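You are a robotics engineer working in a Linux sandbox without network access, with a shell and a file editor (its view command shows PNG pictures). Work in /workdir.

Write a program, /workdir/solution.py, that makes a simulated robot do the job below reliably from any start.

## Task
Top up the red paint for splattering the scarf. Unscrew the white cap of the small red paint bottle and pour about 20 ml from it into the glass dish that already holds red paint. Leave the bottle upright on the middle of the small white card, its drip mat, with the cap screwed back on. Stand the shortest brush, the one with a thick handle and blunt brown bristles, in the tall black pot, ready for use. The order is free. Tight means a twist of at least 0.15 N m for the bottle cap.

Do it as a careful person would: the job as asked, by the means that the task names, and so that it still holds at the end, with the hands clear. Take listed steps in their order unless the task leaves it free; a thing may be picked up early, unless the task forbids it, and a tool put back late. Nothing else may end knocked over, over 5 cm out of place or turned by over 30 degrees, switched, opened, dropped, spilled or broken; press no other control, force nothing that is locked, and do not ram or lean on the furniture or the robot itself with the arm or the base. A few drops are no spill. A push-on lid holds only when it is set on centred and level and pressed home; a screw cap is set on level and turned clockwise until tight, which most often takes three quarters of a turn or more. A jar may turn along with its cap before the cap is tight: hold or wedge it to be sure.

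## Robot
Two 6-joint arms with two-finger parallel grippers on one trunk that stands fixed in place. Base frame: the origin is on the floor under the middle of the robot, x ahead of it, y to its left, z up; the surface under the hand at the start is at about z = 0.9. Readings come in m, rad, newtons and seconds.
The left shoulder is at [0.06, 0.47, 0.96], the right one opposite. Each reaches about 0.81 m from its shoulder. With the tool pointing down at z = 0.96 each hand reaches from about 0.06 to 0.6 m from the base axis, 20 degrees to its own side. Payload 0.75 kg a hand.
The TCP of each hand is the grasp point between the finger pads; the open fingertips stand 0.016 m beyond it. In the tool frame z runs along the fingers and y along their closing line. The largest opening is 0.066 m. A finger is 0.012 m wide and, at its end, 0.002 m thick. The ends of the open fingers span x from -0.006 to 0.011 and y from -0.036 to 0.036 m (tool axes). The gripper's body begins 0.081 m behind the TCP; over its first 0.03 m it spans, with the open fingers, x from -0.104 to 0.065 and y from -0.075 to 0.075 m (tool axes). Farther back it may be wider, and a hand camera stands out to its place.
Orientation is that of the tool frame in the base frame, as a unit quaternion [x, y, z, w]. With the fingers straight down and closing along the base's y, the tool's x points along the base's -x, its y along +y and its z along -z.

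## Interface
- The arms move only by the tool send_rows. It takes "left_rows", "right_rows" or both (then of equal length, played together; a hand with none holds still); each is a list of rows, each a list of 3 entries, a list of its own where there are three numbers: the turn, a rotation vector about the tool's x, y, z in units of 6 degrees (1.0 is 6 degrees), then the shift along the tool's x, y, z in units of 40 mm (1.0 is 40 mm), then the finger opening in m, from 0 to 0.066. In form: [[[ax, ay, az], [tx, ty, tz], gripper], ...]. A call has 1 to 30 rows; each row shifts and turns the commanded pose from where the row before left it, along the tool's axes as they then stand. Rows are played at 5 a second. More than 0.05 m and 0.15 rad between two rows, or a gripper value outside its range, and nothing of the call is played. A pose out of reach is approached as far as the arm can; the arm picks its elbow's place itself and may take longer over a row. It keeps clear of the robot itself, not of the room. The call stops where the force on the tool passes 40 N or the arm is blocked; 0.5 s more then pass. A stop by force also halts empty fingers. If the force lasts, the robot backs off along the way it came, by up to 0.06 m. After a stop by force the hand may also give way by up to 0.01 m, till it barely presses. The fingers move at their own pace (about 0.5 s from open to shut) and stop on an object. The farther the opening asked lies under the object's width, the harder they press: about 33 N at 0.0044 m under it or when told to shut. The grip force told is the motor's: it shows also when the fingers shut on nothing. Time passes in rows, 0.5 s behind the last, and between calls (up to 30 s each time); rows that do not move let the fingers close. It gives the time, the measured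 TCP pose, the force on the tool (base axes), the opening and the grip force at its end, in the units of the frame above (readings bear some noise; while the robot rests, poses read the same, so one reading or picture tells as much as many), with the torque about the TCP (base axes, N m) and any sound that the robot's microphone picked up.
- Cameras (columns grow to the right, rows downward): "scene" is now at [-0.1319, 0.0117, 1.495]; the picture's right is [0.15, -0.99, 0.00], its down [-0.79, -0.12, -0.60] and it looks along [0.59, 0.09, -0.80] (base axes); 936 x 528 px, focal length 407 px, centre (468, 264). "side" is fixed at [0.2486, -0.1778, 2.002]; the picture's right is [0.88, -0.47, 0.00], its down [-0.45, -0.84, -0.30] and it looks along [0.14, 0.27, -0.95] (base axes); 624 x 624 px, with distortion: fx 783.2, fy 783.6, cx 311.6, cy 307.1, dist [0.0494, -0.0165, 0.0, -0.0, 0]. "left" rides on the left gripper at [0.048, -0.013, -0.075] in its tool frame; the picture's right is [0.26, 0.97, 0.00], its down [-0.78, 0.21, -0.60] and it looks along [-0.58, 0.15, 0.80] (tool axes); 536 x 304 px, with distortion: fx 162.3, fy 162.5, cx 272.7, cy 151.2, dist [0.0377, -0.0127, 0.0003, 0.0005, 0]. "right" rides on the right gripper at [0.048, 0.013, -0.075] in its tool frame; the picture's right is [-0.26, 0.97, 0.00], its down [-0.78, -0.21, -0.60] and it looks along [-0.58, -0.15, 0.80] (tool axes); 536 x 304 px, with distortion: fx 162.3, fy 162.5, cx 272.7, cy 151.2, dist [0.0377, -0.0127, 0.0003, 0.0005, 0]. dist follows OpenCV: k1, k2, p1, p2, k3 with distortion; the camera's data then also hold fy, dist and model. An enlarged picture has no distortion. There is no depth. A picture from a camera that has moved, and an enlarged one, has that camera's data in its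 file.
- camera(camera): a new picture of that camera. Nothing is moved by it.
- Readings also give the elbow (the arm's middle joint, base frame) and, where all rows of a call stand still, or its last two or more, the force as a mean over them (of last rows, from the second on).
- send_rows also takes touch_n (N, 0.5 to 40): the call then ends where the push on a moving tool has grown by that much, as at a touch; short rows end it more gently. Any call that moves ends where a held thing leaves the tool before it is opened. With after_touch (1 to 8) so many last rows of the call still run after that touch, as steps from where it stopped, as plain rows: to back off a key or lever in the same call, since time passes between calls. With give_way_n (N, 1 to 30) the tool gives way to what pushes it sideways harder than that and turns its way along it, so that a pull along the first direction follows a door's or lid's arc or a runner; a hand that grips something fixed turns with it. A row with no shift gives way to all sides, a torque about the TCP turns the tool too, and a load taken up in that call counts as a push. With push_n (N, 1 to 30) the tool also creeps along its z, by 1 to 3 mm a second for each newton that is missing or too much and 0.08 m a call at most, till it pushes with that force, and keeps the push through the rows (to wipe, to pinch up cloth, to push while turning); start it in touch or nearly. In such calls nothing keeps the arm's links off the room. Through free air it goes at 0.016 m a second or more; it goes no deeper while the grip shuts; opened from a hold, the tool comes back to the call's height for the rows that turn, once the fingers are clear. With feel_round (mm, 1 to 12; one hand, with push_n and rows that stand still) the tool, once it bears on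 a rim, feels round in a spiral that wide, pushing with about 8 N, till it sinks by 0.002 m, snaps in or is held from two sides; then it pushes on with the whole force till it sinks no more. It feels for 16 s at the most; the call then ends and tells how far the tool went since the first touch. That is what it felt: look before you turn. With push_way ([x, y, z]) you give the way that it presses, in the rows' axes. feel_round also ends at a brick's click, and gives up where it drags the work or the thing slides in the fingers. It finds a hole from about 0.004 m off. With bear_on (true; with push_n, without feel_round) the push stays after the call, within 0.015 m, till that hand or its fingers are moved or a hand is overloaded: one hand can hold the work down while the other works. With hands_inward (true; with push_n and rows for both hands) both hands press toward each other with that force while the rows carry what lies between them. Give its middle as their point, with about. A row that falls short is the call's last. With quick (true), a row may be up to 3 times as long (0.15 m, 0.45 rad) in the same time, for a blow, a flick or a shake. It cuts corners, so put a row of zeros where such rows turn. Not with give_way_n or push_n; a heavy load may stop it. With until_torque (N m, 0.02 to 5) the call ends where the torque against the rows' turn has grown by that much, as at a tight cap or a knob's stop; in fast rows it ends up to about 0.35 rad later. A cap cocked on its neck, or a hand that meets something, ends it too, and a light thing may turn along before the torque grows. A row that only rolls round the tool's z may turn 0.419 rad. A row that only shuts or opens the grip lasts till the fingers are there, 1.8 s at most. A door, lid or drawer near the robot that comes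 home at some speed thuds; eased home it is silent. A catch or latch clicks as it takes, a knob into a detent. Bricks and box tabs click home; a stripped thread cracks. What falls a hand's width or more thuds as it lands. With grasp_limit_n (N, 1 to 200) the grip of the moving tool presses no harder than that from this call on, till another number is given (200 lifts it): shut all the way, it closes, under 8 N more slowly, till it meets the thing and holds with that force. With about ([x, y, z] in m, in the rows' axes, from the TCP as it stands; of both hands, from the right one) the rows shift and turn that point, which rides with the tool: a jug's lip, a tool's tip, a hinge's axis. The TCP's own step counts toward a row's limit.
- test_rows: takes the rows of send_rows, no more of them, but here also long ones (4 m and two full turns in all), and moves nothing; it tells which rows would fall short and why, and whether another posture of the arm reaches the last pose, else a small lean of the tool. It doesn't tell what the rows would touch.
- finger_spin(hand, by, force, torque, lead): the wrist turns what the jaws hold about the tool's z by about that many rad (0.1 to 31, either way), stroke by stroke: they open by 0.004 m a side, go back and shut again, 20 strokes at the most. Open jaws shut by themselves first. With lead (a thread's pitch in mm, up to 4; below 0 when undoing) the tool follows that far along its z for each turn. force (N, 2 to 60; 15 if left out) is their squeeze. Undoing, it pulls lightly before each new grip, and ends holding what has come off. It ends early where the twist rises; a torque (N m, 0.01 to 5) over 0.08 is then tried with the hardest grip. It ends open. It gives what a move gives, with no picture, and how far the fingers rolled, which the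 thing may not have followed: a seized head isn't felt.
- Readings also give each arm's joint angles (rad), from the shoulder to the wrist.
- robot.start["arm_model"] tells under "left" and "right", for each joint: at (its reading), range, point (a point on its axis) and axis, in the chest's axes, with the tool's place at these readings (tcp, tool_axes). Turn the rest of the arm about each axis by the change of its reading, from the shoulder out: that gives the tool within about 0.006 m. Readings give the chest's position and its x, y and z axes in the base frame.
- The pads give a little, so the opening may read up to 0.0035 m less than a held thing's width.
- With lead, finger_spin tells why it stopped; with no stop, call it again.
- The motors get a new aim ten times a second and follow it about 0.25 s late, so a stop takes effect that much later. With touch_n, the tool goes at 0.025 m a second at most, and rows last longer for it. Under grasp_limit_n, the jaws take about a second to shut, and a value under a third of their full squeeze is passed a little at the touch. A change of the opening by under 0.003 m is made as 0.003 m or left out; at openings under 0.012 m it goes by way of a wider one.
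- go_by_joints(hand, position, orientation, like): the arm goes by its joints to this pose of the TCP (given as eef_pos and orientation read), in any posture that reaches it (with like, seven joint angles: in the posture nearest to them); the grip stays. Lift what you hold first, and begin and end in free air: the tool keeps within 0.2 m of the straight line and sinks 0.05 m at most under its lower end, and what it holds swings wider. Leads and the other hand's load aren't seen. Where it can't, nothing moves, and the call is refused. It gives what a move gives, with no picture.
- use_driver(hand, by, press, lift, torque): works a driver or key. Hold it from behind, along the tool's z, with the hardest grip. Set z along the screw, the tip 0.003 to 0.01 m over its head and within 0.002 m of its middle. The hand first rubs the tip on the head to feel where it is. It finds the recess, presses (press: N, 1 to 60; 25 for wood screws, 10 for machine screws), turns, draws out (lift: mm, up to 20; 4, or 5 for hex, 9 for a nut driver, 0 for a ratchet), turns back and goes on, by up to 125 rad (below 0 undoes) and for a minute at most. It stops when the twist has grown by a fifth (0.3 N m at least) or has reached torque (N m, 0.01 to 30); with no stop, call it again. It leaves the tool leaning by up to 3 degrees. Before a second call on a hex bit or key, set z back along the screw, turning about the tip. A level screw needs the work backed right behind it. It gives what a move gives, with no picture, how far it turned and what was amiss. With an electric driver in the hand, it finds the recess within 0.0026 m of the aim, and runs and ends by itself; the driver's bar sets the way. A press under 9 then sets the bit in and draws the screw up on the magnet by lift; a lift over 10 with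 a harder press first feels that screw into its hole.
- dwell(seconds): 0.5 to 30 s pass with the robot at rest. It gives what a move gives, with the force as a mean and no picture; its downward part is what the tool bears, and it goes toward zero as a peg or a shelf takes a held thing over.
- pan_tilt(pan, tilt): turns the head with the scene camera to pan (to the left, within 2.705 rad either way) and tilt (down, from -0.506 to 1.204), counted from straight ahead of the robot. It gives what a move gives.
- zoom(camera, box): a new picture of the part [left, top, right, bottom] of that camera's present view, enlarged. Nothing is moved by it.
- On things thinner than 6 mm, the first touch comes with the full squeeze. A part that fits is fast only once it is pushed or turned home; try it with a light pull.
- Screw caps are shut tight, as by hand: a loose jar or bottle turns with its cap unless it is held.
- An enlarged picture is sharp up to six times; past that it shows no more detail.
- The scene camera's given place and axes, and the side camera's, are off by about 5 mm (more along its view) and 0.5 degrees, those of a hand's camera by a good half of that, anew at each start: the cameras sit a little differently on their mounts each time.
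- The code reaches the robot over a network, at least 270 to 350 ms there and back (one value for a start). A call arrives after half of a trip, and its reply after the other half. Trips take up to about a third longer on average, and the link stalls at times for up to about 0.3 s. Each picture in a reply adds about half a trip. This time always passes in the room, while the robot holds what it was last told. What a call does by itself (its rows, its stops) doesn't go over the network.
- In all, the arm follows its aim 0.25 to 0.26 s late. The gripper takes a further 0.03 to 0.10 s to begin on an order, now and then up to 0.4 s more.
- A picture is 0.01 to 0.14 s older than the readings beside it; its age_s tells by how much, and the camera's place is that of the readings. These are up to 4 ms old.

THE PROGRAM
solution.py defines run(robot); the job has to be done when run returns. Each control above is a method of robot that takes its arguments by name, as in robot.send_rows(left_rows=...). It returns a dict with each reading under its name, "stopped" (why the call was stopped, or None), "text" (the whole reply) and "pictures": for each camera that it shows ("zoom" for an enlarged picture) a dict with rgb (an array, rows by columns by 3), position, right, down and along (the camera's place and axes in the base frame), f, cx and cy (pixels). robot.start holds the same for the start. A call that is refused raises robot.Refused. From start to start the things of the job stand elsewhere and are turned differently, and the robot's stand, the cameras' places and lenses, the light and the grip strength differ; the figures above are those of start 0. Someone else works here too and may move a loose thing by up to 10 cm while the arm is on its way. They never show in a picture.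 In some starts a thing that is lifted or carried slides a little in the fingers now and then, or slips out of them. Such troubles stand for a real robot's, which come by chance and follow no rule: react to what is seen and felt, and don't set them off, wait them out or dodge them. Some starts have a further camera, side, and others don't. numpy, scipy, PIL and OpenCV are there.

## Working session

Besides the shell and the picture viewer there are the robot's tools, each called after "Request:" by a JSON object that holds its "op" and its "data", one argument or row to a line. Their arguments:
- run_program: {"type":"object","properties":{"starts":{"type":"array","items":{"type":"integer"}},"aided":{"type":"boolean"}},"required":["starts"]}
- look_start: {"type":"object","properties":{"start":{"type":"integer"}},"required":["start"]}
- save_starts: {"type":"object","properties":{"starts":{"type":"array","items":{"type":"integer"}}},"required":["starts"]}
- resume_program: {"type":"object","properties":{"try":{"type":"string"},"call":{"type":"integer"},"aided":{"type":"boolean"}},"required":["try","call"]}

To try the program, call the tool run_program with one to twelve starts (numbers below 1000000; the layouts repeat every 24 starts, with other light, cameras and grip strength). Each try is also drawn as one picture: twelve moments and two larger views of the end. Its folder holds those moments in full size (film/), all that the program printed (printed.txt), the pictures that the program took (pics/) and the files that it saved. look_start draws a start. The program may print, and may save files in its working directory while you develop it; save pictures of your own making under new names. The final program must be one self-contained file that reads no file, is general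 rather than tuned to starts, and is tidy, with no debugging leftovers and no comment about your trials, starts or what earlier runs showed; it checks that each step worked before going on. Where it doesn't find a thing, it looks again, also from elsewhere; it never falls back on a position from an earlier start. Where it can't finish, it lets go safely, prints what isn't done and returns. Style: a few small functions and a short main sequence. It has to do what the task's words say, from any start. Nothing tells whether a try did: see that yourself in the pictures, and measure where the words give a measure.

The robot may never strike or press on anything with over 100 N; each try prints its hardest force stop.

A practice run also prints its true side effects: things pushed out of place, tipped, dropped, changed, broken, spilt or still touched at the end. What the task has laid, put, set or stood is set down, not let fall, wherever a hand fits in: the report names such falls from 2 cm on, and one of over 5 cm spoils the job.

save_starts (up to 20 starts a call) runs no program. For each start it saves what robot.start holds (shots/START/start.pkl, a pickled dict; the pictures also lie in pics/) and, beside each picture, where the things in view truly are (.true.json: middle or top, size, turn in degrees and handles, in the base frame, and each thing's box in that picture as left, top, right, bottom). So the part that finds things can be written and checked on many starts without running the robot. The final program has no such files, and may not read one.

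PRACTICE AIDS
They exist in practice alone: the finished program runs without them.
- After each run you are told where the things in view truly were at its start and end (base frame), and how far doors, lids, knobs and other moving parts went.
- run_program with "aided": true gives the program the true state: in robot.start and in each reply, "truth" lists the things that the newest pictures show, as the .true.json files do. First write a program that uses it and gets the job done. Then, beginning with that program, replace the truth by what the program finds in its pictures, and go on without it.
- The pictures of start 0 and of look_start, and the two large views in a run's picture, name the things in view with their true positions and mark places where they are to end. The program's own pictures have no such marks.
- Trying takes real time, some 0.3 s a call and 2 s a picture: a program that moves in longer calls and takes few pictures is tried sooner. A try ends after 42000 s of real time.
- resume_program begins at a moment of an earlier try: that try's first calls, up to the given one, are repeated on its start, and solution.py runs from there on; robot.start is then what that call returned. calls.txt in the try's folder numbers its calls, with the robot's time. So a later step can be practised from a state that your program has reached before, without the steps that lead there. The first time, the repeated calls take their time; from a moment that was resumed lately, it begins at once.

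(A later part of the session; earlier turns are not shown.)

```bash
cd /workdir && cat src/f_moves.py src/g_brush.py src/h_bottle.py
```

```text
# ---------------------------------------------------------------- choosing poses, picking and placing

AMPLE, LIFT = 0.03, 0.035
NO_WAY = (0, None, None)


def first_item(plan):
    return plan[0]


def ease(q):
    """How far a posture is from stretch, a straight wrist and the joints' ends, on the scale of a clearance."""
    ends = min((q - JOINT_LOW).min(), (JOINT_HIGH - q).min())
    return AMPLE * min((q[2] - 0.55) / 0.5, (abs(q[4]) - 0.12) / 0.35, (ends - 0.03) / 0.3)


def merit(values):
    """A worst-case score, with the mean as a tie-breaker."""
    values = np.minimum(values, AMPLE)
    return values.min() + 0.2 * values.mean() * (values.min() > 0)


def best_way(cell, arm, ways, without=(), start=None, **shape):
    """Of several ways (lists of poses) the roomiest one: its score, itself and the joint angles at its start."""
    clearance, best = cell.room(arm, without, **shape), NO_WAY
    for way in ways:
        for q in [start] if start is not None else [q for q in arm.postures(way[0]) if abs(q[3]) < 1.9]:
            path = arm.follow([T for a, b in zip(way, way[1:]) for T in between(a, b, 0.03, 0.2)], q)
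            if path is None:
                continue
            eases = [ease(p) for p in [q] + path]
            if merit(eases + [AMPLE] * len(eases)) > best[0]:
                score = merit(eases + [clearance(p) for p in [q] + path]) * (1 - 0.03 * abs(q[3]) - 0.01 * abs(q[5]))
                best = max(best, (score, way, q), key=first_item)
    return best


def require(plan, what):
    if plan[0] <= 0:
        raise Trouble(f"there is no room to {what}")
    return plan[1:]


def look_at(cell, arm, name):
    """Make sure with a hand's camera that a thing is about where it is thought to be, and note its exact place."""
    place, held = fit_on_table(cell.snapshot(arm), cell.looks(name), cell.places[name], 30)
    log("look", name, twist(inv(cell.places[name]) @ place) / MM, held)  #D
    if held < 0.45 or apart(place, cell.places[name]) > 0.012:
        raise Trouble(f"the {name} is not where it was")
    cell.places[name] = place


def grasp(cell, arm, name, way, q, opening, force=200):
    """Go to the start of the way, steer to its second pose by the hand's camera and grasp the thing there."""
    grip = inv(cell.places[name]) @ way[1]
    arm.open(opening)
    cell.travel(arm, q)
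    look_at(cell, arm, name)
    arm.line(behind(cell.places[name] @ grip, 0.035), tolerance=2 * MM)
    look_at(cell, arm, name)
    arm.line(cell.places[name] @ grip, 0.005, MM)
    in_hand = inv(arm.pose) @ cell.places[name]
    arm.shut(name, force)
    log("grasp", name, arm.hand, arm.opening, cell.robot.last[arm.hand + "_grip_force"])  #D
    arm.in_hand = in_hand @ shift(*-in_hand[1, :3] * in_hand[1, 3])


def follow_slide(cell, arm):
    """See anew where the held thing sits in the hand. It can only have slid along the finger pads."""
    views = [cell.snapshot(arm), cell.zoom(arm.pose[:3, 3], 0.09)]
    arm.check_hold()
    dump(arm, views)  #D
    spread, best = [0.008, 0.0005, 0.008, 0.005, 0.15, 0.005], (0, None)
    for swing in np.array([0, 14, -14, 28, -28]) * DEG:
        guess = turn(1, swing) @ arm.in_hand
        (pose,), (held,) = fit_poses(views, [(OUTLINES[arm.holds], arm.pose @ guess, spread, inv(guess))], 30)
        best = max(best, (held - 0.1 * abs(swing), inv(arm.pose) @ pose), key=first_item)
        if best[0] > 0.7:
            break
    log("held", arm.holds, best[1] is not None and twist(best[1] @ inv(arm.in_hand)) / MM, best[0], truth_in_hand(arm))  #D
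    if best[0] < 0.4:
        raise Trouble(f"the {arm.holds} in the {arm.hand} hand cannot be made out")
    arm.in_hand = best[1]


def pick_up(cell, arm, name, way, q, opening, force=200):
    grasp(cell, arm, name, way, q, opening, force)
    arm.holds = name
    arm.line(above(arm.pose, LIFT), tolerance=0.01)
    follow_slide(cell, arm)


def let_go(arm):
    arm.open()
    arm.line(behind(arm.pose, 0.07), 0.007, 0.01)


def put_down(cell, arm, place, look=True):
    """Carry the held thing to a place on the table and set it down. A round thing is turned as suits the arm."""
    name = arm.holds
    yaws = [0] if name in YAWS else np.arange(0, 360, 15) * DEG

    def tool_at(place):
        T = arm.tool_for(place)
        fingers = carry(T, hand_balls(arm.opening))
        return above(T, max(-2 * MM, TABLE - (fingers[:, 2] - fingers[:, 3]).min()))
    ways = [[above(T, LIFT), T] for T in (tool_at(place @ turn(2, yaw)) for yaw in yaws)]
    way, q = require(best_way(cell, arm, ways, [name, "table"]), f"put the {name} down")
    place = upright(way[1] @ arm.in_hand, place)
    cell.travel(arm, q, [name])
    if look:
        follow_slide(cell, arm)
    arm.line(above(tool_at(place), 0.022), tolerance=3 * MM)
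    arm.sink(tool_at(place))
    cell.places[name] = place
    let_go(arm)
# ---------------------------------------------------------------- the brush

FERRULE, HANDLE_END, BRUSH_OPENING = 0.045, -0.0735, 0.032
POT_FLOOR, POT_WALL = 0.007, np.c_[circle(38, 0, 48)[:, :2], np.tile([0.0025, 0.125], (48, 1))]


def brush_grip(along, slant, roll):
    """The tool in the lying brush's frame, slanted towards the handle, its fingertips just clear of the table."""
    T = tool_pose([along, 0, 0.007], np.pi, slant * DEG, roll) @ shift(-0.004)
    finger = carry(T, FINGER)
    return T @ shift(z=((finger[:, 2] - finger[:, 3]).min() - MM) / np.sin(slant * DEG))


def stands_in_pot(grip):
    """For each lean the lowest pose in the pot's frame at which the hand can let go, and how far the brush then sinks."""
    found = []
    for lean in np.arange(-10, 25, 8) * DEG:
        fits = []
        for offset in np.arange(-24, 25, 4) * MM:
            for drop in np.arange(2, 30, 2) * MM:
                height = POT_FLOOR + drop + (FERRULE - HANDLE_END) * np.cos(lean)
                pose = shift(offset, 0, height) @ turn(1, lean - np.pi / 2) @ shift(-FERRULE, 0, -0.007)
                if gaps(carry(pose, SHAPES["brush"]), POT_WALL).min() < 6 * MM:
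                    break
                room = gaps(carry(pose @ grip, hand_balls(BRUSH_OPENING)), POT_WALL).min()
                if room > 4 * MM:
                    fits.append((drop - 0.1 * room - HANDLE_END * (np.cos(lean) - np.cos(27 * DEG)), pose))
                    break
        found += sorted(fits, key=first_item)[:1]
    return found


def plan_stand(cell, arm, grip):
    """The best way to lower the brush into the pot when it is held by this grip."""
    pot, plans = cell.places["pot"][:3, 3], [NO_WAY]
    for sink, pose in stands_in_pot(grip):
        ends = [shift(*pot) @ turn(2, bearing(arm.hand, pot) + off) @ pose @ grip for off in np.arange(-60, 61, 15) * DEG]
        ways = [[above(T, 0.14), T] for T in ends]
        score, way, q = best_way(cell, arm, ways, ["pot", "brush"], opening=BRUSH_OPENING, loaded=False)
        plans.append((score * np.interp(sink, [0.012, 0.022, 0.04], [1, 0.5, 0.1]), way, q))
    return max(plans, key=first_item)


def plan_take(cell, arm, grip, place):
    T = place @ grip
    return best_way(cell, arm, [[behind(T, 0.07), T, above(T, LIFT)]], ["brush", "table"], opening=BRUSH_OPENING)


def best_take(cell, stands, place):
    """The best (score, arm, grip) by which a brush that lies at the place gets into the pot."""
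    best = NO_WAY
    for score, arm, grip in sorted(stands, key=first_item, reverse=True):
        if score > best[0]:
            best = max(best, (min(score, plan_take(cell, arm, grip, place)[0]), arm, grip), key=first_item)
    return best


def plan_relay(cell, stands):
    """The best (score, arm, grip, place) by which to lay the brush handier on the table first."""
    grips = [brush_grip(along, slant, roll) for along in (0.035, -0.015) for slant in (70, 90, 110) for roll in (0, np.pi)]
    takes = [(plan_take(cell, arm, grip, cell.places["brush"])[0], arm, grip) for arm in cell.arms for grip in grips]
    best = NO_WAY
    others = np.vstack([cell.obstacles(["brush"])[1:], [*cell.places["card"][:2, 3], 0.065, TABLE + 0.02]])
    for y, yaw in product(np.arange(-0.3, 0.16, 0.05), np.arange(0, 360, 30) * DEG):
        place = cell.near_edge(0.045 + 0.045 * abs(np.cos(yaw)), y) @ turn(2, yaw)
        free = 2 * gaps(carry(place, SHAPES["brush"]), others).min()
        onward = min(free, best_take(cell, [s for s in stands if s[0] > best[0]], place)[0]) if free > best[0] else 0
        if onward > best[0]:
            score, arm, grip = best_take(cell, takes, place)
            best = max(best, (min(score, onward) - 0.01 * apart(place, cell.places["brush"]), arm, grip, place), key=first_item)
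    return best


def pick_brush(cell, arm, grip):
    way, q = require(plan_take(cell, arm, grip, cell.places["brush"]), "take the brush")
    pick_up(cell, arm, "brush", way, q, BRUSH_OPENING)


def lower_into_pot(cell, arm):
    """Carry the brush over the pot, see that both are as planned, and stand it inside on its handle."""
    for _ in range(3):
        way, q = require(plan_stand(cell, arm, inv(arm.in_hand)), "stand the brush in the pot")
        cell.travel(arm, q, ["brush"])
        in_pot = inv(cell.places["pot"]) @ way[1] @ arm.in_hand
        follow_slide(cell, arm)
        survey(cell, "pot")
        goal = arm.tool_for(cell.places["pot"] @ in_pot)
        if np.linalg.norm((goal - way[1])[:3, 3]) < 0.008 and angle_between(goal[:3, 2], way[1][:3, 2]) < 5 * DEG:
            arm.line(above(goal, 0.14), tolerance=3 * MM)
            arm.line(above(goal, 0.03), tolerance=2 * MM)
            arm.line(goal, 0.004, 1.5 * MM)
            arm.open()
            arm.line(above(behind(arm.pose, 0.04), 0.04), 0.006, 0.01)
            return
    raise Trouble("the brush could not be brought over the pot")


def brush_in_pot(cell):
    """Whether something bright stands in the pot's dark mouth."""
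    cell.park()
    survey(cell, "pot")
    view = close_up(cell, "pot", cell.places["pot"])
    mouth = apply(cell.places["pot"], np.vstack([circle(radius, 125, 90) for radius in range(2, 33)]))
    light = sample(view.lab, view.project(mouth))[:, 0]
    log("in pot", np.percentile(light, [10, 50, 90, 96, 98, 99]))  #D
    return np.percentile(light, 98) > np.median(light) + 45


def bring_brush(cell):
    """Take the brush from the table to the pot. Where it lies awkwardly, it is first laid handier."""
    grips = [brush_grip(FERRULE, slant, roll) for slant in (55, 66, 78, 90) for roll in (0, np.pi)]
    for may_relay in (True, False):
        survey_all(cell)
        stands = [(plan_stand(cell, arm, grip)[0], arm, grip) for arm in cell.arms for grip in grips]
        direct = best_take(cell, stands, cell.places["brush"])
        relay = plan_relay(cell, stands) if may_relay and direct[0] < 0.02 else NO_WAY
        log("brush plans", direct[0], relay[0])  #D
        if relay[0] < 1.2 * direct[0] + 1e-6:
            break
        _, arm, grip, place = relay
        pick_brush(cell, arm, grip)
        put_down(cell, arm, place)
    arm, grip = require(direct, "bring the brush to the pot")
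    pick_brush(cell, arm, grip)
    lower_into_pot(cell, arm)


def stand_brush(cell):
    """Stand the brush in the pot, bristles up."""
    if not brush_in_pot(cell):
        bring_brush(cell)
        if not brush_in_pot(cell):
            raise Trouble("the brush is not in the pot")
    cell.loose.remove("brush")
    del cell.places["brush"]
# ---------------------------------------------------------------- carrying and holding the bottle

CAP_GRIP, BODY_GRIP, CAP_OPENING = 0.09, 0.04, 0.054


def plan_cap_grip(cell, arm, place, pitch, roll):
    """The best way to reach the cap of a bottle standing at the place and to lift it."""
    point = place[:3, 3] + UP * CAP_GRIP
    grips = [tool_pose(point, bearing(arm.hand, point) + off, pitch, roll) for off in np.arange(-60, 61, 15) * DEG]
    ways = [[behind(T, 0.07), T, above(T, LIFT)] for T in grips]
    return best_way(cell, arm, ways, ["bottle"], opening=CAP_OPENING, loaded=False)


def plan_carry(cell, target):
    """The best (score, arm, way, joints) by which to take the bottle by its cap so that it can be stood at the target."""
    plans = []
    for arm, pitch, roll in product(cell.arms, np.array([80, 65, 50, 35]) * DEG, (0, np.pi)):
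        take, put = (plan_cap_grip(cell, arm, place, pitch, roll) for place in (cell.places["bottle"], target))
        plans.append((min(take[0], put[0]) * (1 + 0.1 * pitch), arm, *take[1:]))
    return max(plans, key=first_item)


def carry_bottle(cell, target):
    """Take the closed bottle by its cap and stand it at the target."""
    arm, way, q = require(plan_carry(cell, target), "carry the bottle")
    pick_up(cell, arm, "bottle", way, q, CAP_OPENING, 20)
    put_down(cell, arm, target)
    survey_all(cell)


def plan_hold(cell, place):
    """The best way for the left hand to the body of a bottle at the place, if the right one can turn its cap there."""
    grips = [tool_pose(place[:3, 3] + UP * BODY_GRIP, heading, 0.03) for heading in np.arange(-20, 11, 10) * DEG]
    score, way, q = best_way(cell, cell.left, [[behind(T, 0.06), T] for T in grips], ["bottle"], opening=OPEN)
    top = tool_pose(place[:3, 3] + UP * CAP_GRIP, 0, np.pi / 2)
    spin = best_way(cell, cell.right, [[above(top, 0.08), top]], ["bottle"], opening=OPEN)[0]
    swept = gaps(np.array([[*top[:3, 3] + UP * 0.1, 0.125]]), cell.obstacles(["bottle"])[1:]).min()
    return min(score, spin, swept) + 0.3 * min(score, spin), way, q


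def work_spot(cell):
    """A free spot near the table's edge, where both hands can get at the bottle."""
    spots = [cell.near_edge(0.04, y) for y in np.arange(-0.2, 0.06, 0.02)]
    others = cell.obstacles(["bottle"])[1:]
    return max(spots, key=lambda spot: min(plan_hold(cell, spot)[0], gaps(carry(spot, BOTTLE_BALLS), others).min()))


def hold_bottle(cell):
    """Bring the bottle to the work spot and take its body in the left hand."""
    survey_all(cell)
    spot = work_spot(cell)
    if not cell.uncapped and plan_hold(cell, cell.places["bottle"])[0] < 0.6 * plan_hold(cell, spot)[0]:
        carry_bottle(cell, spot)
    way, q = require(plan_hold(cell, cell.places["bottle"]), "hold the bottle")
    grasp(cell, cell.left, "bottle", way, q, OPEN)
    cell.left.holds, cell.hold = "body", cell.left.pose


def follow_base(cell):
    """See by where its red begins how far the held bottle has slid along its axis."""
    arm, heights = cell.left, np.arange(-40, 24, 0.5)
    view = cell.snapshot(arm)
    arm.check_hold()
    red = redness(view, apply(arm.thing, grid(0, 0, heights))[:, None] + circle(5, 0, 6)).mean(1)
    steps = [red[i:i + 10].mean() - red[i - 16:i].mean() for i in range(16, len(red) - 10)]
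    log("base", heights[16 + np.argmax(steps)], max(steps), truth_in_hand(arm))  #D
    if max(steps) > 0.3:
        arm.in_hand = arm.in_hand @ shift(z=heights[16 + np.argmax(steps)] * MM)


def stand_held_bottle(cell):
    """Stand the bottle that the left hand holds where it was taken, without letting go."""
    arm = cell.left
    if apart(arm.pose, cell.hold) > 0.015 or (arm.pose - cell.hold)[2, 3] > 0.01:
        arm.line(above(cell.hold, POUR_LIFT), 0.015, 0.01)
        follow_base(cell)
        goal = above(cell.hold, TABLE - (cell.hold @ arm.in_hand)[2, 3])
        arm.line(above(goal, 0.018), tolerance=3 * MM)
        arm.sink(above(goal, -0.006))
    arm.check_hold()


def regrip_bottle(cell):
    """Stand the bottle down, see where it stands, and take it afresh at the first height."""
    arm = cell.left
    stand_held_bottle(cell)
    guess = upright(arm.thing, shift(*arm.thing[:2, 3], TABLE))
    level = shift(*(arm.pose - cell.hold)[:2, 3]) @ cell.hold
    arm.open()
    place, held = fit_on_table(cell.zoom(guess[:3, 3] + UP * 0.07, 0.06), cell.looks("bottle"), guess)
    log("regrip", (place - guess)[:2, 3] / MM, held, truth("paint bottle"))  #D
    if held < 0.45 or apart(place, guess) > 0.015:
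        raise Trouble("the bottle does not stand where it was put")
    arm.line(shift(*(place - guess)[:2, 3]) @ level, 0.004, 1.5 * MM)
    arm.shut("body")
    arm.holds, arm.in_hand = "body", inv(arm.pose) @ place
    cell.places["bottle"], cell.hold = place, shift(*(arm.pose - cell.hold)[:2, 3]) @ cell.hold


def place_bottle(cell):
    """Stand the bottle on the middle of the card and see that it is there."""
    survey_all(cell)
    if apart(cell.places["bottle"], cell.places["card"]) > 0.006:
        carry_bottle(cell, cell.places["card"])
    log("on card", apart(cell.places["bottle"], cell.places["card"]) / MM)  #D
    if apart(cell.places["bottle"], cell.places["card"]) > 0.006:
        raise Trouble("the bottle is not on the middle of the card")
```

```bash
cd /workdir && cat src/i_cap.py src/j_pour.py src/k_main.py; cat dev/build.py; ls dev
```

```text
# ---------------------------------------------------------------- the cap

SEAT, CAP_MIDDLE = shift(z=0.0769), shift(z=0.008)
THREAD_PITCH, STROKE_END, TIGHT = 0.0033, 2.65, 0.22


def straight_down(arm, point, roll):
    """The joint angles at which the tool points down at the point, with the last joint at this angle, or None."""
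    found = [q for spin in (0, np.pi) for q in arm.postures(tool_pose(point, spin, np.pi / 2)) if abs(q[3]) < 1.5]
    return np.r_[found[0][:5], roll] if found else None


def over_bottle(cell, height, roll):
    q = straight_down(cell.right, cell.places["bottle"][:3, 3] + UP * (CAP_GRIP + height), roll)
    if q is None:
        raise Trouble("the right hand cannot get over the bottle")
    return q


def regrip_cap(arm, angle):
    """Let go of the cap, roll back to the angle and take hold again."""
    arm.open(0.042)
    arm.roll(angle, rate=0.25)
    arm.shut("cap")


def unscrew(arm):
    while arm.q[5] > 0.2 - STROKE_END:
        before = arm.q[5]
        if arm.roll(-STROKE_END, THREAD_PITCH) or arm.q[5] > before - 0.1:
            raise Trouble("the cap does not turn")


def cap_gap(cell):
    """See by all three cameras where the bottle and the cap are in the hands. Gives the cap's height over its seat."""
    left, right = cell.arms
    views = [cell.snapshot(left), cell.snapshot(right), cell.zoom(left.pose[:3, 3] + UP * 0.06, 0.05)][::-1]
    left.check_hold()
    right.check_hold("cap")
    spread, pivots = [0.004, 0.004, 0.004, 0.03, 0.03, 1e-6], (SEAT @ CAP_MIDDLE, CAP_MIDDLE)
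    poses, held = fit_poses(views, [(OUTLINES["body"], left.thing, spread, pivots[0]),
                                    (OUTLINES["cap"], right.thing, spread, pivots[1])], 16)
    log("pair", held, (poses[1] @ pivots[1] - poses[0] @ pivots[0])[:3, 3] / MM, poses[0][:3, 2], poses[1][:3, 2], poses[0][2, 3])  #D
    if min(held) < 0.45:
        raise Trouble("the cap and the bottle's neck cannot be made out")
    left.in_hand = inv(left.pose) @ upright(poses[0], poses[0] @ pivots[0]) @ inv(pivots[0])
    right.in_hand = inv(right.pose) @ poses[1]
    return (right.thing - left.thing @ SEAT)[2, 3]


def lift_cap(cell):
    """Try the cap with a short pull and, if the bottle stays behind, lift it off. Tells whether it came."""
    left, right = cell.arms
    start, level = right.pose, left.pose[2, 3]
    right.in_hand = inv(start) @ above(left.thing @ SEAT, THREAD_PITCH)
    right.line(above(start, 0.01), 0.003, 0.004)
    log("pull", (left.pose[2, 3] - level) / MM, (right.pose - start)[2, 3] / MM)  #D
    if (right.pose - start)[2, 3] - (left.pose[2, 3] - level) < 0.005:
        right.line(start, 0.003, 2 * MM)
        return False
    right.line(above(start, 0.032), 0.005, 2 * MM)
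    right.holds, cell.uncapped = "cap", True
    if cap_gap(cell) < 0.02:
        raise Trouble("the cap is not clear of the neck")
    return True


def take_cap_off(cell):
    """Grasp the cap of the held bottle and turn it till it comes off."""
    arm = cell.right
    q = over_bottle(cell, 0.07, STROKE_END)
    grasp(cell, arm, "bottle", [arm.pose_at(q), above(arm.pose_at(q), -0.07)], q, CAP_OPENING)
    unscrew(arm)
    for angle in (0, STROKE_END, STROKE_END):
        regrip_cap(arm, angle)
        unscrew(arm)
        if lift_cap(cell):
            return
    raise Trouble("the cap does not come off")


def raise_cap(cell):
    """Lift the held cap straight up till it is well above the bottle's neck."""
    cell.right.line(above(cell.right.pose, TABLE + 0.127 - cell.right.thing[2, 3]), 0.006, 0.01)


def plan_cap_spot(cell):
    """The way down to a free part of the table, out of the bottle's way, and the joint angles at its top."""
    arm, plans = cell.right, [NO_WAY]
    for x, y in product((0.06, 0.1), (0.2, 0.25, 0.3, 0.35, 0.4)):
        q = straight_down(arm, cell.near_edge(x, cell.hold[1, 3] - y)[:3, 3] + UP * 0.13, -STROKE_END)
        if q is not None:
            score, way, _ = best_way(cell, arm, [[arm.pose_at(q), above(arm.pose_at(q), -0.1)]], ["table"], q)
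            plans.append((score * (1 + 0.2 * y), way, q))
    return require(max(plans, key=first_item), "take the cap aside")


def hold_cap_aside(cell):
    """If the held cap is near the bottle, take it away and hold it low over the table."""
    if cell.right.holds == "cap" and apart(cell.right.pose, cell.hold) < 0.12:
        way, q = plan_cap_spot(cell)
        raise_cap(cell)
        cell.travel(cell.right, q, ["bottle"])
        cell.right.line(way[1])


def put_cap_down(cell):
    hold_cap_aside(cell)
    put_down(cell, cell.right, shift(*plan_cap_spot(cell)[0][1][:2, 3], TABLE))


def pick_cap_up(cell):
    """Find the cap on the table and take it from straight above."""
    cell.park(cell.right)
    survey(cell, "cap")
    grips = [tool_pose(cell.places["cap"][:3, 3] + UP * 0.018, spin, np.pi / 2) for spin in np.arange(0, 360, 30) * DEG]
    ways = [[behind(T, 0.07), T] for T in grips]
    way, q = require(best_way(cell, cell.right, ways, ["cap", "table"], opening=CAP_OPENING), "take the cap")
    pick_up(cell, cell.right, "cap", way, q, CAP_OPENING)
    del cell.places["cap"]


def hold_cap_square(cell):
    """Have the cap in the right hand, square and deep enough between the fingers, if need be by way of the table."""
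    arm = cell.right
    if arm.holds:
        follow_slide(cell, arm)
        if angle_between(arm.in_hand[:3, 2], -UP) > 5 * DEG or abs(arm.in_hand[0, 3]) > 0.006 or arm.in_hand[2, 3] > 0.024:
            put_cap_down(cell)
    if not arm.holds:
        pick_cap_up(cell)


def open_bottle(cell):
    """Leave the bottle open in the left hand."""
    if not cell.left.holds:
        hold_bottle(cell)
    if not cell.right.holds:
        cell.uncapped = redness(cell.overview(), apply(shift(*cell.left.thing[:3, 3]), grid(-9, [-3, 0, 3], [82, 86]))).mean() > 0.5
        if not cell.uncapped:
            take_cap_off(cell)


def lower_cap(cell):
    """Lower the cap level over the neck, centring it by sight, gently past the rim. Tells whether it got to the thread."""
    left, right = cell.arms

    def over_seat(gap):
        return right.tool_for(above(upright(right.thing, left.thing @ SEAT), gap))
    cell.travel(right, over_bottle(cell, 0.05, -STROKE_END), ["bottle"])
    right.line(over_seat(0.05), tolerance=2 * MM)
    for gap, press in np.array([(34, 12), (25, 10), (11, 7), (2, 13)]) * MM:
        right.sink(over_seat(gap), 0.0013, press)
        if cap_gap(cell) > gap + 0.005:
            return False
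    return True


def set_cap_on(cell):
    for _ in range(6):
        hold_cap_square(cell)
        raise_cap(cell)
        if lower_cap(cell):
            cell.right.holds, cell.uncapped = None, False
            return
        raise_cap(cell)
    raise Trouble("the cap does not go onto the neck")


def tighten(arm):
    """Turn the cap clockwise till it resists, and a little further. Gives the angle that it took."""
    turned = 0
    for _ in range(8):
        if arm.q[5] > STROKE_END - 0.2:
            regrip_cap(arm, 0.2 - STROKE_END)
        before = arm.q[5]
        stopped = arm.roll(STROKE_END, THREAD_PITCH, until_torque=TIGHT)
        turned += arm.q[5] - before
        if stopped:
            arm.roll(arm.q[5] + 0.2, rate=0.03)
        log("tighten", turned, arm.torque, bool(stopped))  #D
        if stopped and arm.torque > TIGHT:
            return turned
    raise Trouble("the cap does not get tight")


def close_bottle(cell):
    """Screw the cap back on. One that binds early is cocked, and one that stays high is not home."""
    open_bottle(cell)
    hold_cap_aside(cell)
    regrip_bottle(cell)
    set_cap_on(cell)
    if tighten(cell.right) < np.pi or cap_gap(cell) > 0.003:
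        raise Trouble("the cap went on crooked")
    let_go(cell.right)
# ---------------------------------------------------------------- pouring

LIP = shift(0.01, 0, 0.094)
DISH_RADIUS, WANTED, POUR_LIFT = 0.0313, 20.0, 0.066
ML_PER_M, ML_PER_DEGREE = np.pi * DISH_RADIUS**2 * 1e6, 2.5


def pour_pose(dish, heading, lean, tilt):
    """The bottle with its lip over the dish, its x axis along the heading, then tilted towards heading + lean."""
    height = np.interp(tilt / DEG, [0, 45, 60, 70, 80, 100], [160, 108, 84, 71, 63, 60]) * MM
    return shift(*dish[:3, 3]) @ turn(2, heading + lean) @ shift(-0.006, 0, height) @ turn(1, tilt) @ inv(LIP) @ turn(2, -lean)


def far_wall(view, dish, heights):
    """Points on the far side of the dish's inner wall, by height and direction."""
    away = np.arctan2(*(dish - view.pose)[1::-1, 3]) + np.linspace(-50, 50, 41) * DEG
    ring = DISH_RADIUS * np.stack([np.cos(away), np.sin(away), 0 * away], 1)
    return dish[:3, 3] + ring + heights[:, None, None] * UP


def paint_level(cell):
    """The height of the paint in the dish: the lowest edge that runs all along the far wall."""
    view = cell.zoom(cell.places["dish"][:3, 3] + UP * 0.02, 0.04)
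    dish, held = fit_on_table(view, "dish", cell.places["dish"], 20)
    heights = np.arange(8, 33, 0.1) * MM
    wall = sample(view.lab, view.project(far_wall(view, dish, heights)))
    edge = np.minimum(np.linalg.norm(wall[10:] - wall[:-10], axis=2), 15).mean(1)
    peaks = [i for i in range(8, len(edge) - 8) if edge[i] > 4.5 and edge[i] == edge[i - 8:i + 9].max()]
    log("level", held, [(heights[i + 5] / MM, edge[i]) for i in peaks])  #D
    if held < 0.55 or not peaks or apart(dish, cell.places["dish"]) > 0.004:
        raise Trouble("the paint in the dish cannot be seen where it was")
    near = slice(peaks[0] - 8, peaks[0] + 9)
    return np.average(heights[5:][near], weights=np.maximum(edge[near] - 0.6 * edge[peaks[0]], 0))


def hides_dish(cell, q):
    """Whether the left arm at these joint angles is between the head and the dish."""
    view = copy(cell.camera)
    view.blockers = carry(inv(view.pose), cell.left.balls(q)) + [0, 0, 0, 0.015]
    return view.hidden(apply(inv(view.pose) @ cell.places["dish"], circle(34, 30, 16))).any()


def plan_pour(cell):
    """The tool's pose for a tilt of the bottle over the dish, and an upright pose beside it that leaves the dish in view."""
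    arm, dish = cell.left, cell.places["dish"]
    facing = turn(2, -np.arctan2(*arm.in_hand[2, 1::-1]))
    plans = []
    for heading, lean in product(np.arange(-60, 31, 15) * DEG, np.arange(-60, 61, 15) * DEG):
        def tilted(tilt, heading=heading, lean=lean):
            return arm.tool_for(pour_pose(dish, heading, lean, tilt) @ facing)
        way = [arm.pose] + [tilted(tilt * DEG) for tilt in (0, 25, 45, 60, 80, 105)]
        plans.append((best_way(cell, arm, [way], ["bottle"], arm.q)[0] * (1 - 0.05 * abs(heading)), tilted))
    for score, tilted in sorted(plans, key=first_item, reverse=True)[:8]:
        sides = [shift(x, y) @ tilted(0) for y in (-0.1, 0.1, -0.14, 0.14, 0.18) for x in (-0.04, 0)]
        sides = [T for T in sides if not any(hides_dish(cell, q) for q in arm.postures(T))]
        aside, way, _ = best_way(cell, arm, [[arm.pose, T, tilted(0)] for T in sides], ["bottle"], arm.q)
        log("pour plan", score, aside, np.array(tilted.__defaults__) / DEG)  #D
        if min(score, aside) > 0.004:
            return tilted, way[1]
    raise Trouble("there is no room to pour")


def check_dish_below(cell):
    """Make sure by the left hand's camera that the paint is still under the bottle."""
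    view = cell.snapshot(cell.left)
    view.blockers = np.vstack([view.blockers, carry(inv(view.pose) @ cell.left.thing, BOTTLE_BALLS + [0, 0, 0, 3 * MM])])
    paint = apply(cell.places["dish"], np.vstack([circle(radius, 18, 16) for radius in (8, 16, 24)]))
    paint = paint[view.inside(view.project(paint)) & ~view.hidden(apply(inv(view.pose), paint))]
    cell.left.check_hold()
    log("dish below", len(paint), len(paint) and redness(view, paint).mean())  #D
    if len(paint) > 8 and redness(view, paint).mean() < 0.35:
        raise Trouble("the dish is not under the bottle")


def pour_portion(cell, tilted, aside):
    """Tilt the bottle a step further over the dish for a moment and bring it back upright beside it."""
    arm = cell.left
    try:
        arm.trace(between(arm.pose, tilted(0), 0.015, 0.06) + [tilted(a) for a in np.linspace(5, 25, 5) * DEG])
        check_dish_below(cell)
        angles = np.r_[np.linspace(25 * DEG, cell.tilt - 11 * DEG, 14)[1:], cell.tilt - np.array([8, 5, 3, 1.5, 0.5, 0]) * DEG]
        arm.trace([tilted(a) for a in angles])
        arm.wait(1.5)
        log("tilt", cell.tilt / DEG, twist(inv(tilted(cell.tilt)) @ arm.pose) / MM, truth("paint bottle"))  #D
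    finally:
        angles = np.linspace(angle_between(arm.thing[:3, 2], UP), 0, 16)[1:]
        arm.trace([tilted(a) for a in angles] + between(tilted(0), aside, 0.015, 0.06))


def pour_portions(cell):
    """Pour at growing tilts, reading the dish's level in between. Tells whether enough is in, not if the bottle has slid."""
    arm = cell.left
    arm.line(above(cell.hold, POUR_LIFT), 0.015, 0.01)
    survey(cell, "dish")
    tilted, aside = plan_pour(cell)
    arm.line(aside, 0.015, 0.01)
    while True:
        level = paint_level(cell)
        cell.first_level = cell.first_level or level
        missing = WANTED - (level - cell.first_level) * ML_PER_M
        log("poured", WANTED - missing)  #D
        if missing < 2:
            return True
        if cell.tilt > 115 * DEG:
            raise Trouble("the bottle gives no more paint")
        follow_base(cell)
        if inv(arm.in_hand)[2, 3] > BODY_GRIP + 0.011:
            return False
        cell.tilt += min((missing - 0.5) / ML_PER_DEGREE, 6) * DEG
        pour_portion(cell, tilted, aside)


def pour(cell):
    """Pour the wanted amount into the dish, taking the bottle afresh whenever it has slid in the fingers."""
    open_bottle(cell)
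    hold_cap_aside(cell)
    for _ in range(10):
        if pour_portions(cell):
            return
        regrip_bottle(cell)
    raise Trouble("the bottle keeps sliding in the fingers")
# ---------------------------------------------------------------- the job

def withdraw(cell, arm):
    """Open an empty hand, draw it back from what it is near and park it."""
    if not arm.grip or cell.room(arm)(arm.q) < 0.01:
        with suppress(Trouble):
            let_go(arm)
    cell.park(arm)


def recover(cell):
    """After a mishap, put a carried brush or bottle back and get empty hands out of the way."""
    for arm in cell.arms[::-1]:
        with suppress(Trouble):
            arm.wait()
            arm.check_hold()
        with suppress(Trouble):
            if arm.holds in cell.places:
                put_down(cell, arm, cell.places[arm.holds], look=False)
            if not arm.holds:
                withdraw(cell, arm)


def free_hands(cell):
    """Set down the cap, if it is still held, and the bottle, and take the hands away."""
    if cell.right.holds == "cap":
        put_cap_down(cell)
    withdraw(cell, cell.right)
    if cell.left.holds == "body":
        stand_held_bottle(cell)
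    withdraw(cell, cell.left)


def attempt(cell, step, tries=4):
    """Do a step, recovering from mishaps in between. Tells whether it worked."""
    if skip(step):  #D
        return True  #D
    for _ in range(tries):
        try:
            save(cell, step)  #D
            step(cell)
            return True
        except (Trouble, cell.robot.Refused) as trouble:
            print(f"{step.__name__}: {trouble}")
            recover(cell)
    return False


def run(robot):
    robot = Tap(robot)  #D
    cell = Cell(robot)
    cell = resumed(cell)  #D
    ready = attempt(cell, prepare)
    brush = ready and attempt(cell, stand_brush)
    opened = ready and attempt(cell, open_bottle)
    poured = opened and attempt(cell, pour)
    closed = opened and attempt(cell, close_bottle)
    clear = attempt(cell, free_hands)
    placed = ready and clear and (closed or not opened) and attempt(cell, place_bottle)
    results = {"standing the brush in the pot": brush, "pouring the paint": poured, "screwing the cap back on": closed,
               "standing the bottle on the card": placed, "taking the hands clear": clear}
    undone = [what for what, done in results.items() if not done]
    print("Not done: " + ", ".join(undone) if undone else "The job is done.")
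"""build.py [final | RUN CALL]: solution.py as one file, with or without the development hooks"""
import sys,glob,re
parts=[open(f).read().strip('\n') for f in sorted(glob.glob('/workdir/src/*.py'))]
s='\n\n\n'.join(parts)+'\n'
if sys.argv[1:]==['final']: s=''.join(l for l in s.splitlines(True) if not l.rstrip().endswith('#D'))
else: s+='\n\n'+open('/workdir/dev/hooks.py').read()
if len(sys.argv)>2: s+=f'\nRESUME[0]="{glob.glob(f"/workdir/runs/{sys.argv[1]}/c{int(sys.argv[2]):04d}_*.pkl")[0]}"\n'
open('/workdir/solution.py','w').write(s)
__pycache__
build.py
camfit.pkl
camfit2.pkl
core.py
core_old.py
e1.py
e2.py
e3.py
e4.py
e5.py
e6.py
e7.py
e8.py
efit.py
fm.py
hooks.py
lib0.py
m.png
m0.png
m1.png
m1.py
mont.py
off.py
pm.py
src_v1
src_v2
src_v3
t1.py
t10.py
t11.py
t12.py
t13.py
t14.py
t15.py
t16.py
t17.py
t18.py
t19.py
t2.py
t20.py
t21.py
t22.py
t3.py
t4.py
t5.py
t6.py
t7.py
t8.py
t9.py
x1.py
x2.py
x3.py
```

```bash
cd /workdir && cat dev/hooks.py dev/core.py dev/off.py dev/fm.py dev/pm.py; ls runs | tail -30; nproc; free -g
```

```text
import pickle, time as _time
np.set_printoptions(precision=2, suppress=True, linewidth=170, legacy='1.25')
NM={'card':'blank gift card','pot':'brush pot','dish':'red paint dish','bottle':'paint bottle','brush':'stencil brush'}
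TAP=[None]; SKETCH=[True]
def _f(a):
    if isinstance(a,float) or isinstance(a,np.floating): return f'{a:.4g}'
    if isinstance(a,np.ndarray): return np.array2string(a,precision=3 if abs(a).max()<1.01 else 1)
    if isinstance(a,(list,tuple)): return '['+' '.join(_f(b) for b in a)+']'
    return str(a)
def log(*a): print(f'[{TAP[0].n if TAP[0] else 0}]',*map(_f,a))
def truth(name):
    t=TAP[0].truth.get(name); return t and (t['centre'],t['yaw'],t['tilt'])
def sketch(sightings,x):
    if not (TAP[0] and SKETCH[0]): return
    views=[]
    for v,_,_ in sightings:
        if not any(v is w for w in views): views.append(v)
    ims=[]
    for v in views:
        px=np.vstack([expected_edges(v,o,p(x))[1] for w,o,p in sightings if w is v])
        im=v.rgb[...,::-1].copy()
        for a in px: cv2.circle(im,tuple(np.round(a*8).astype(int)),9,(0,255,0),-1,cv2.LINE_AA,3)
        c=(px.min(0)+px.max(0))/2 if len(px) else v.size/2; h=int(min(max(150,np.ptp(px,axis=0).max()*.65 if len(px) else 999),v.size[1]/2))
        c=np.clip(c,h,v.size-h).astype(int)
        ims.append(cv2.resize(im[c[1]-h:c[1]+h,c[0]-h:c[0]+h],(330,330),interpolation=cv2.INTER_AREA))
    TAP[0].k+=1; cv2.imwrite(f'fit_{TAP[0].n:04d}_{TAP[0].k:03d}.jpg',np.hstack(ims))
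class Tap:
    """counts calls, keeps the newest truth"""
    def __init__(s,robot,n=0): s._r=robot; s.n=n; s.k=0; s.start=robot.start; s.Refused=robot.Refused; s.truth={}; s.last=None; s._t(robot.start); TAP[0]=s
    def _t(s,r):
        seen=set()
        for t in r.get('truth',[]):
            if t['name'] not in seen: s.truth[t['name']]=t; seen.add(t['name'])
    def __getattr__(s,k):
        if k.startswith('_'): raise AttributeError(k)
        f=getattr(s._r,k)
        def g(**kw):
            s.n+=1; r=f(**kw); s._t(r)
            if 'time_s' in r and 'left_opening' in r: s.last=r
            if r.get('stopped'): print(f'[{s.n}] {k} STOPPED:',str(r['stopped'])[:200])
            for key in r:
                if 'sound' in key or 'heard' in key: print(f'[{s.n}] SOUND',key,r[key])
            return r
        return g
RESUME=[None]; FIRST=[None]; INJECT={}
def skip(step):
    if FIRST[0] and step.__name__!=FIRST[0]: return True
    FIRST[0]=None; return False
def resumed(cell):
    if not RESUME[0]: return cell
    FIRST[0]=RESUME[0].split('/')[-1][6:-4]
    return load(cell.robot._r,RESUME[0])
def truth_in_hand(arm):
    t=TAP[0].truth.get(NM.get(arm.holds,{'body':'paint bottle','cap':'bottle cap'}.get(arm.holds)))
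    return t and ('true',apply(inv(arm.pose),np.array(t['centre']))/MM,t['tilt'])
def save(cell,step):
    r=cell.robot; name=f'c{r.n:04d}_{step.__name__}'
    d={k:v for k,v in vars(cell).items() if k not in('robot','left','right','arms')}
    arms=[{k:v for k,v in vars(a).items() if k not in('robot','twin')} for a in cell.arms]
    d['camera']=cell.camera and vars(cell.camera)
    pickle.dump((d,arms,r.n,r.truth),open(name+'.pkl','wb'))
    print('==',name,'call',r.n,'t',r.last and r.last['time_s'])
def load(robot,path):
    d,arms,n,truth=pickle.load(open(path,'rb'))
    r=None
    if robot is not None: r=Tap(robot,n); r.truth={**truth,**r.truth}
    cell=Cell.__new__(Cell); vars(cell).update(d); cell.robot=r; old='uncapped' not in d
    if d['camera']: cell.camera=View.__new__(View); vars(cell.camera).update(d['camera'])
    cell.left,cell.right=cell.arms=Arm.__new__(Arm),Arm.__new__(Arm)
    for a,v,t in zip(cell.arms,arms,cell.arms[::-1]): vars(a).update(v); a.robot=r; a.twin=t
    if old:
        cell.uncapped=cell.right.holds=='cap'; cell.right.in_hand=cell.right.in_hand@SEAT; cell.tilt=max(cell.tilt,70*DEG); cell.loose=[n for n in cell.loose]
    return cell

TRAIL=[]
def trail_text():
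    t=' '.join(f'({a:.1f} {b:.1f} {c:.1f})' for a,b,c in TRAIL[-7:]); n=len(TRAIL); TRAIL.clear(); return f'n={n} '+t
def dump(arm,views):
    pickle.dump((arm.holds,arm.pose,arm.in_hand,[{k:v for k,v in vars(w).items() if k!='lab'} for w in views],truth_in_hand(arm)),open(f'h{TAP[0].n:04d}_{arm.holds}.dump','wb'))
import glob as _g
for _f in sorted(_g.glob('/workdir/src/*.py'))+['/workdir/dev/hooks.py']:
    exec(compile(open(_f).read(), _f, 'exec'))
"""offline cells from saved starts, with true places"""
from core import *
import json,glob
class Dummy:
    def __init__(s,n): s.start=pickle.load(open(f'/workdir/shots/{n}/start.pkl','rb'))
def offline(n):
    r=Dummy(n); cell=Cell(r)
    things={}
    for f in glob.glob(f'/workdir/shots/{n}/pics/*.true.json'):
        for t in json.load(open(f))['things']: things.setdefault(t['name'],[]).append(t)
    card=things['blank gift card'][0]['centre']
    for k,v in NM.items():
        t=min(things[v],key=lambda t:np.hypot(t['centre'][0]-card[0],t['centre'][1]-card[1]))
        cell.places[k]=shift(*t['centre'][:2],TABLE)@turn(2,t['yaw']*DEG*(k in('brush','card')))
    cell.places['table edge']=shift(card[0]-.185,0,TABLE)
    bx,by=cell.places['bottle'][:2,3]
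    cell.clutter=np.array([[bx+.173,by+.105,.045,1.07],[bx+.13,by-.162,.035,1.07],[bx+.21,by-.175,.035,1.07],[bx+.26,by+.03,.02,1.07]])
    for a in cell.arms:
        a.q=min(a.postures(tool_pose([0.25, -0.5 * SIGN[a.hand], 1.16], 0, np.pi / 2)), key=lambda q: abs(q[3])); a.read=links(a.hand,a.q)[2]
    v=View(r.start['pictures']['scene']); cell.camera=v
    return cell
import sys,glob,cv2,numpy as np
d=sys.argv[1]; ims=[]
for c in sys.argv[2].split(','):
    for f in sorted(glob.glob(f'/workdir/runs/{d}/fit_{int(c):04d}_*.jpg'))[-1:]:
        im=cv2.imread(f); im=np.pad(im,((0,0),(0,990-im.shape[1]),(0,0))); cv2.putText(im,c,(5,20),0,.7,(0,255,255),2); ims.append(im)
if len(ims)%2: ims.append(0*ims[0])
cv2.imwrite('/workdir/dev/m.png',np.vstack([np.hstack(ims[i:i+2]) for i in range(0,len(ims),2)]))
import sys,glob,cv2; from mont import mont
d=sys.argv[1]; fs=sorted(glob.glob(f'/workdir/runs/{d}/pics/*.png'))
if len(sys.argv)>2:
    a,b=[int(x) for x in sys.argv[2].split(':')]; fs=[f for f in fs if a<=int(f.split('/')[-1].split('_')[0])<=b]
if len(sys.argv)>3 and sys.argv[3]!='all': fs=[f for f in fs if any(k in f for k in sys.argv[3].split(','))]
w=int(sys.argv[4]) if len(sys.argv)>4 else 536
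ims=[cv2.imread(f) for f in fs]; ims=[cv2.resize(i,(w,int(w*i.shape[0]/i.shape[1])),interpolation=cv2.INTER_AREA) for i in ims]
cv2.imwrite('/workdir/dev/m.png',mont(ims,max(1,1650//w),1,[f.split('/')[-1][:-4] for f in fs])); print(len(fs))
020_start1
021_start1
022_start1
023_start1
023_start2
024_start2
025_start3
025_start4
025_start5
025_start6
026_start3
027_start3
028_start3
029_start3
030_start4
031_start4
032_start12
032_start13
032_start14
032_start15
032_start16
032_start17
032_start18
032_start19
032_start20
032_start21
032_start22
032_start23
033_start21
034_start22
2
               total        used        free      shared  buff/cache   available
Mem:               3           0           3           0           0           3
Swap:              0           0           0
```

View /workdir/start0/pics/000_scene.png

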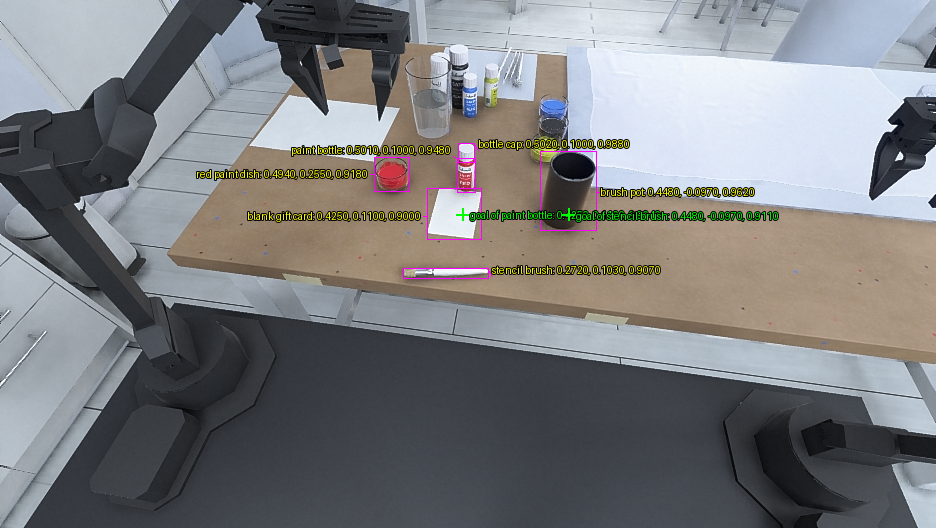

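```bash
cd /workdir && cp -r src dev/src_v4 && ls runs/032_start12 | grep -v fit_ | head -40; ls runs/032_start12/pics | head -12; cat runs/032_start12/pics/$(ls runs/032_start12/pics | grep left.json | sed -n 3p) | head -c 900; echo; head -c 700 runs/032_start12/calls.txt; grep -h 'look bottle' runs/032_start12/printed.txt; grep -n 'camera' runs/032_start12/calls.txt | head -5
```

```text
c0000_prepare.pkl
c0074_stand_brush.pkl
c0191_open_bottle.pkl
c0207_open_bottle.pkl
c0324_pour.pkl
c0383_close_bottle.pkl
c0692_free_hands.pkl
c0701_place_bottle.pkl
calls.txt
film
film.png
h0111_brush.dump
h0115_brush.dump
h0168_brush.dump
h0173_brush.dump
h0237_bottle.dump
h0242_bottle.dump
h0415_cap.dump
h0464_cap.dump
h0504_cap.dump
h0555_cap.dump
h0596_cap.dump
h0728_bottle.dump
h0732_bottle.dump
pics
printed.txt
solution.py
000_left.json
000_left.png
000_right.json
000_right.png
000_scene.json
000_scene.png
000_side.json
000_side.png
006_scene.json
006_scene.png
007_zoom.json
007_zoom.png
{"position": [0.4584, 0.1487, 1.1216], "right": [0.4738, -0.1782, 0.8624], "down": [-0.8805, -0.1115, 0.4607], "along": [0.0141, -0.9777, -0.2097], "f": 162.3, "cx": 272.7, "cy": 151.2, "fy": 162.5, "dist": [0.0377, -0.0127, 0.0003, 0.0005, 0], "model": "radial", "age_s": 0.036}
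1 2.2 s send_rows
2 9.1 s send_rows
3 12.2 s send_rows
4 13.7 s pan_tilt
5 14.1 s camera
6 14.9 s zoom
7 17.1 s zoom
8 18.4 s zoom
9 19.5 s zoom
10 21.4 s zoom
11 22.3 s zoom
12 23.1 s zoom
13 23.9 s zoom
14 24.6 s zoom
15 27.3 s zoom
16 28.5 s zoom
17 29.1 s zoom
18 29.7 s zoom
19 30.4 s zoom
20 38.1 s send_rows
21 43.4 s send_rows
22 44.8 s dwell
23 45.2 s camera
24 50.7 s send_rows
25 52.1 s dwell
26 52.5 s camera
27 59.6 s send_rows
28 61.3 s send_rows
29 62.7 s dwell
30 63.0 s camera
31 69.9 s send_rows
32 71.3 s dwell
33 71.7 s camera
34 77.8 s send_rows
35 79.2 s dwell
36 79.8 s camera
37 87.1 s send_rows
38 92.1 s send_rows
39 93.4 s dwell
40 93.8 s camera
41 101.0 s send_rows
42 106[204] look bottle [0. 0. 0. 0. 0. 0.] 0
[219] look bottle [ 0.463 -0.491  0.     0.     0.    -0.   ] 0.8041
[226] look bottle [ 0.35   0.047 -0.     0.     0.    -0.   ] 0.7872
[275] look bottle [ 2.8 -1.9  0.  -0.   0.   0. ] 0.8023
[282] look bottle [-0.322  0.105  0.    -0.    -0.     0.   ] 0.6429
[293] look bottle [-2.1  2.2  0.   0.   0.  -0. ] 0.9342
[298] look bottle [-0.024  0.094  0.    -0.    -0.    -0.   ] 0.8514
[712] look bottle [0.6 1.4 0.  0.  0.  0. ] 0.8351
[719] look bottle [ 0.025 -0.353  0.     0.     0.     0.   ] 0.9348
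5:5 14.1 s camera
23:23 45.2 s camera
26:26 52.5 s camera
30:30 63.0 s camera
33:33 71.7 s camera
```

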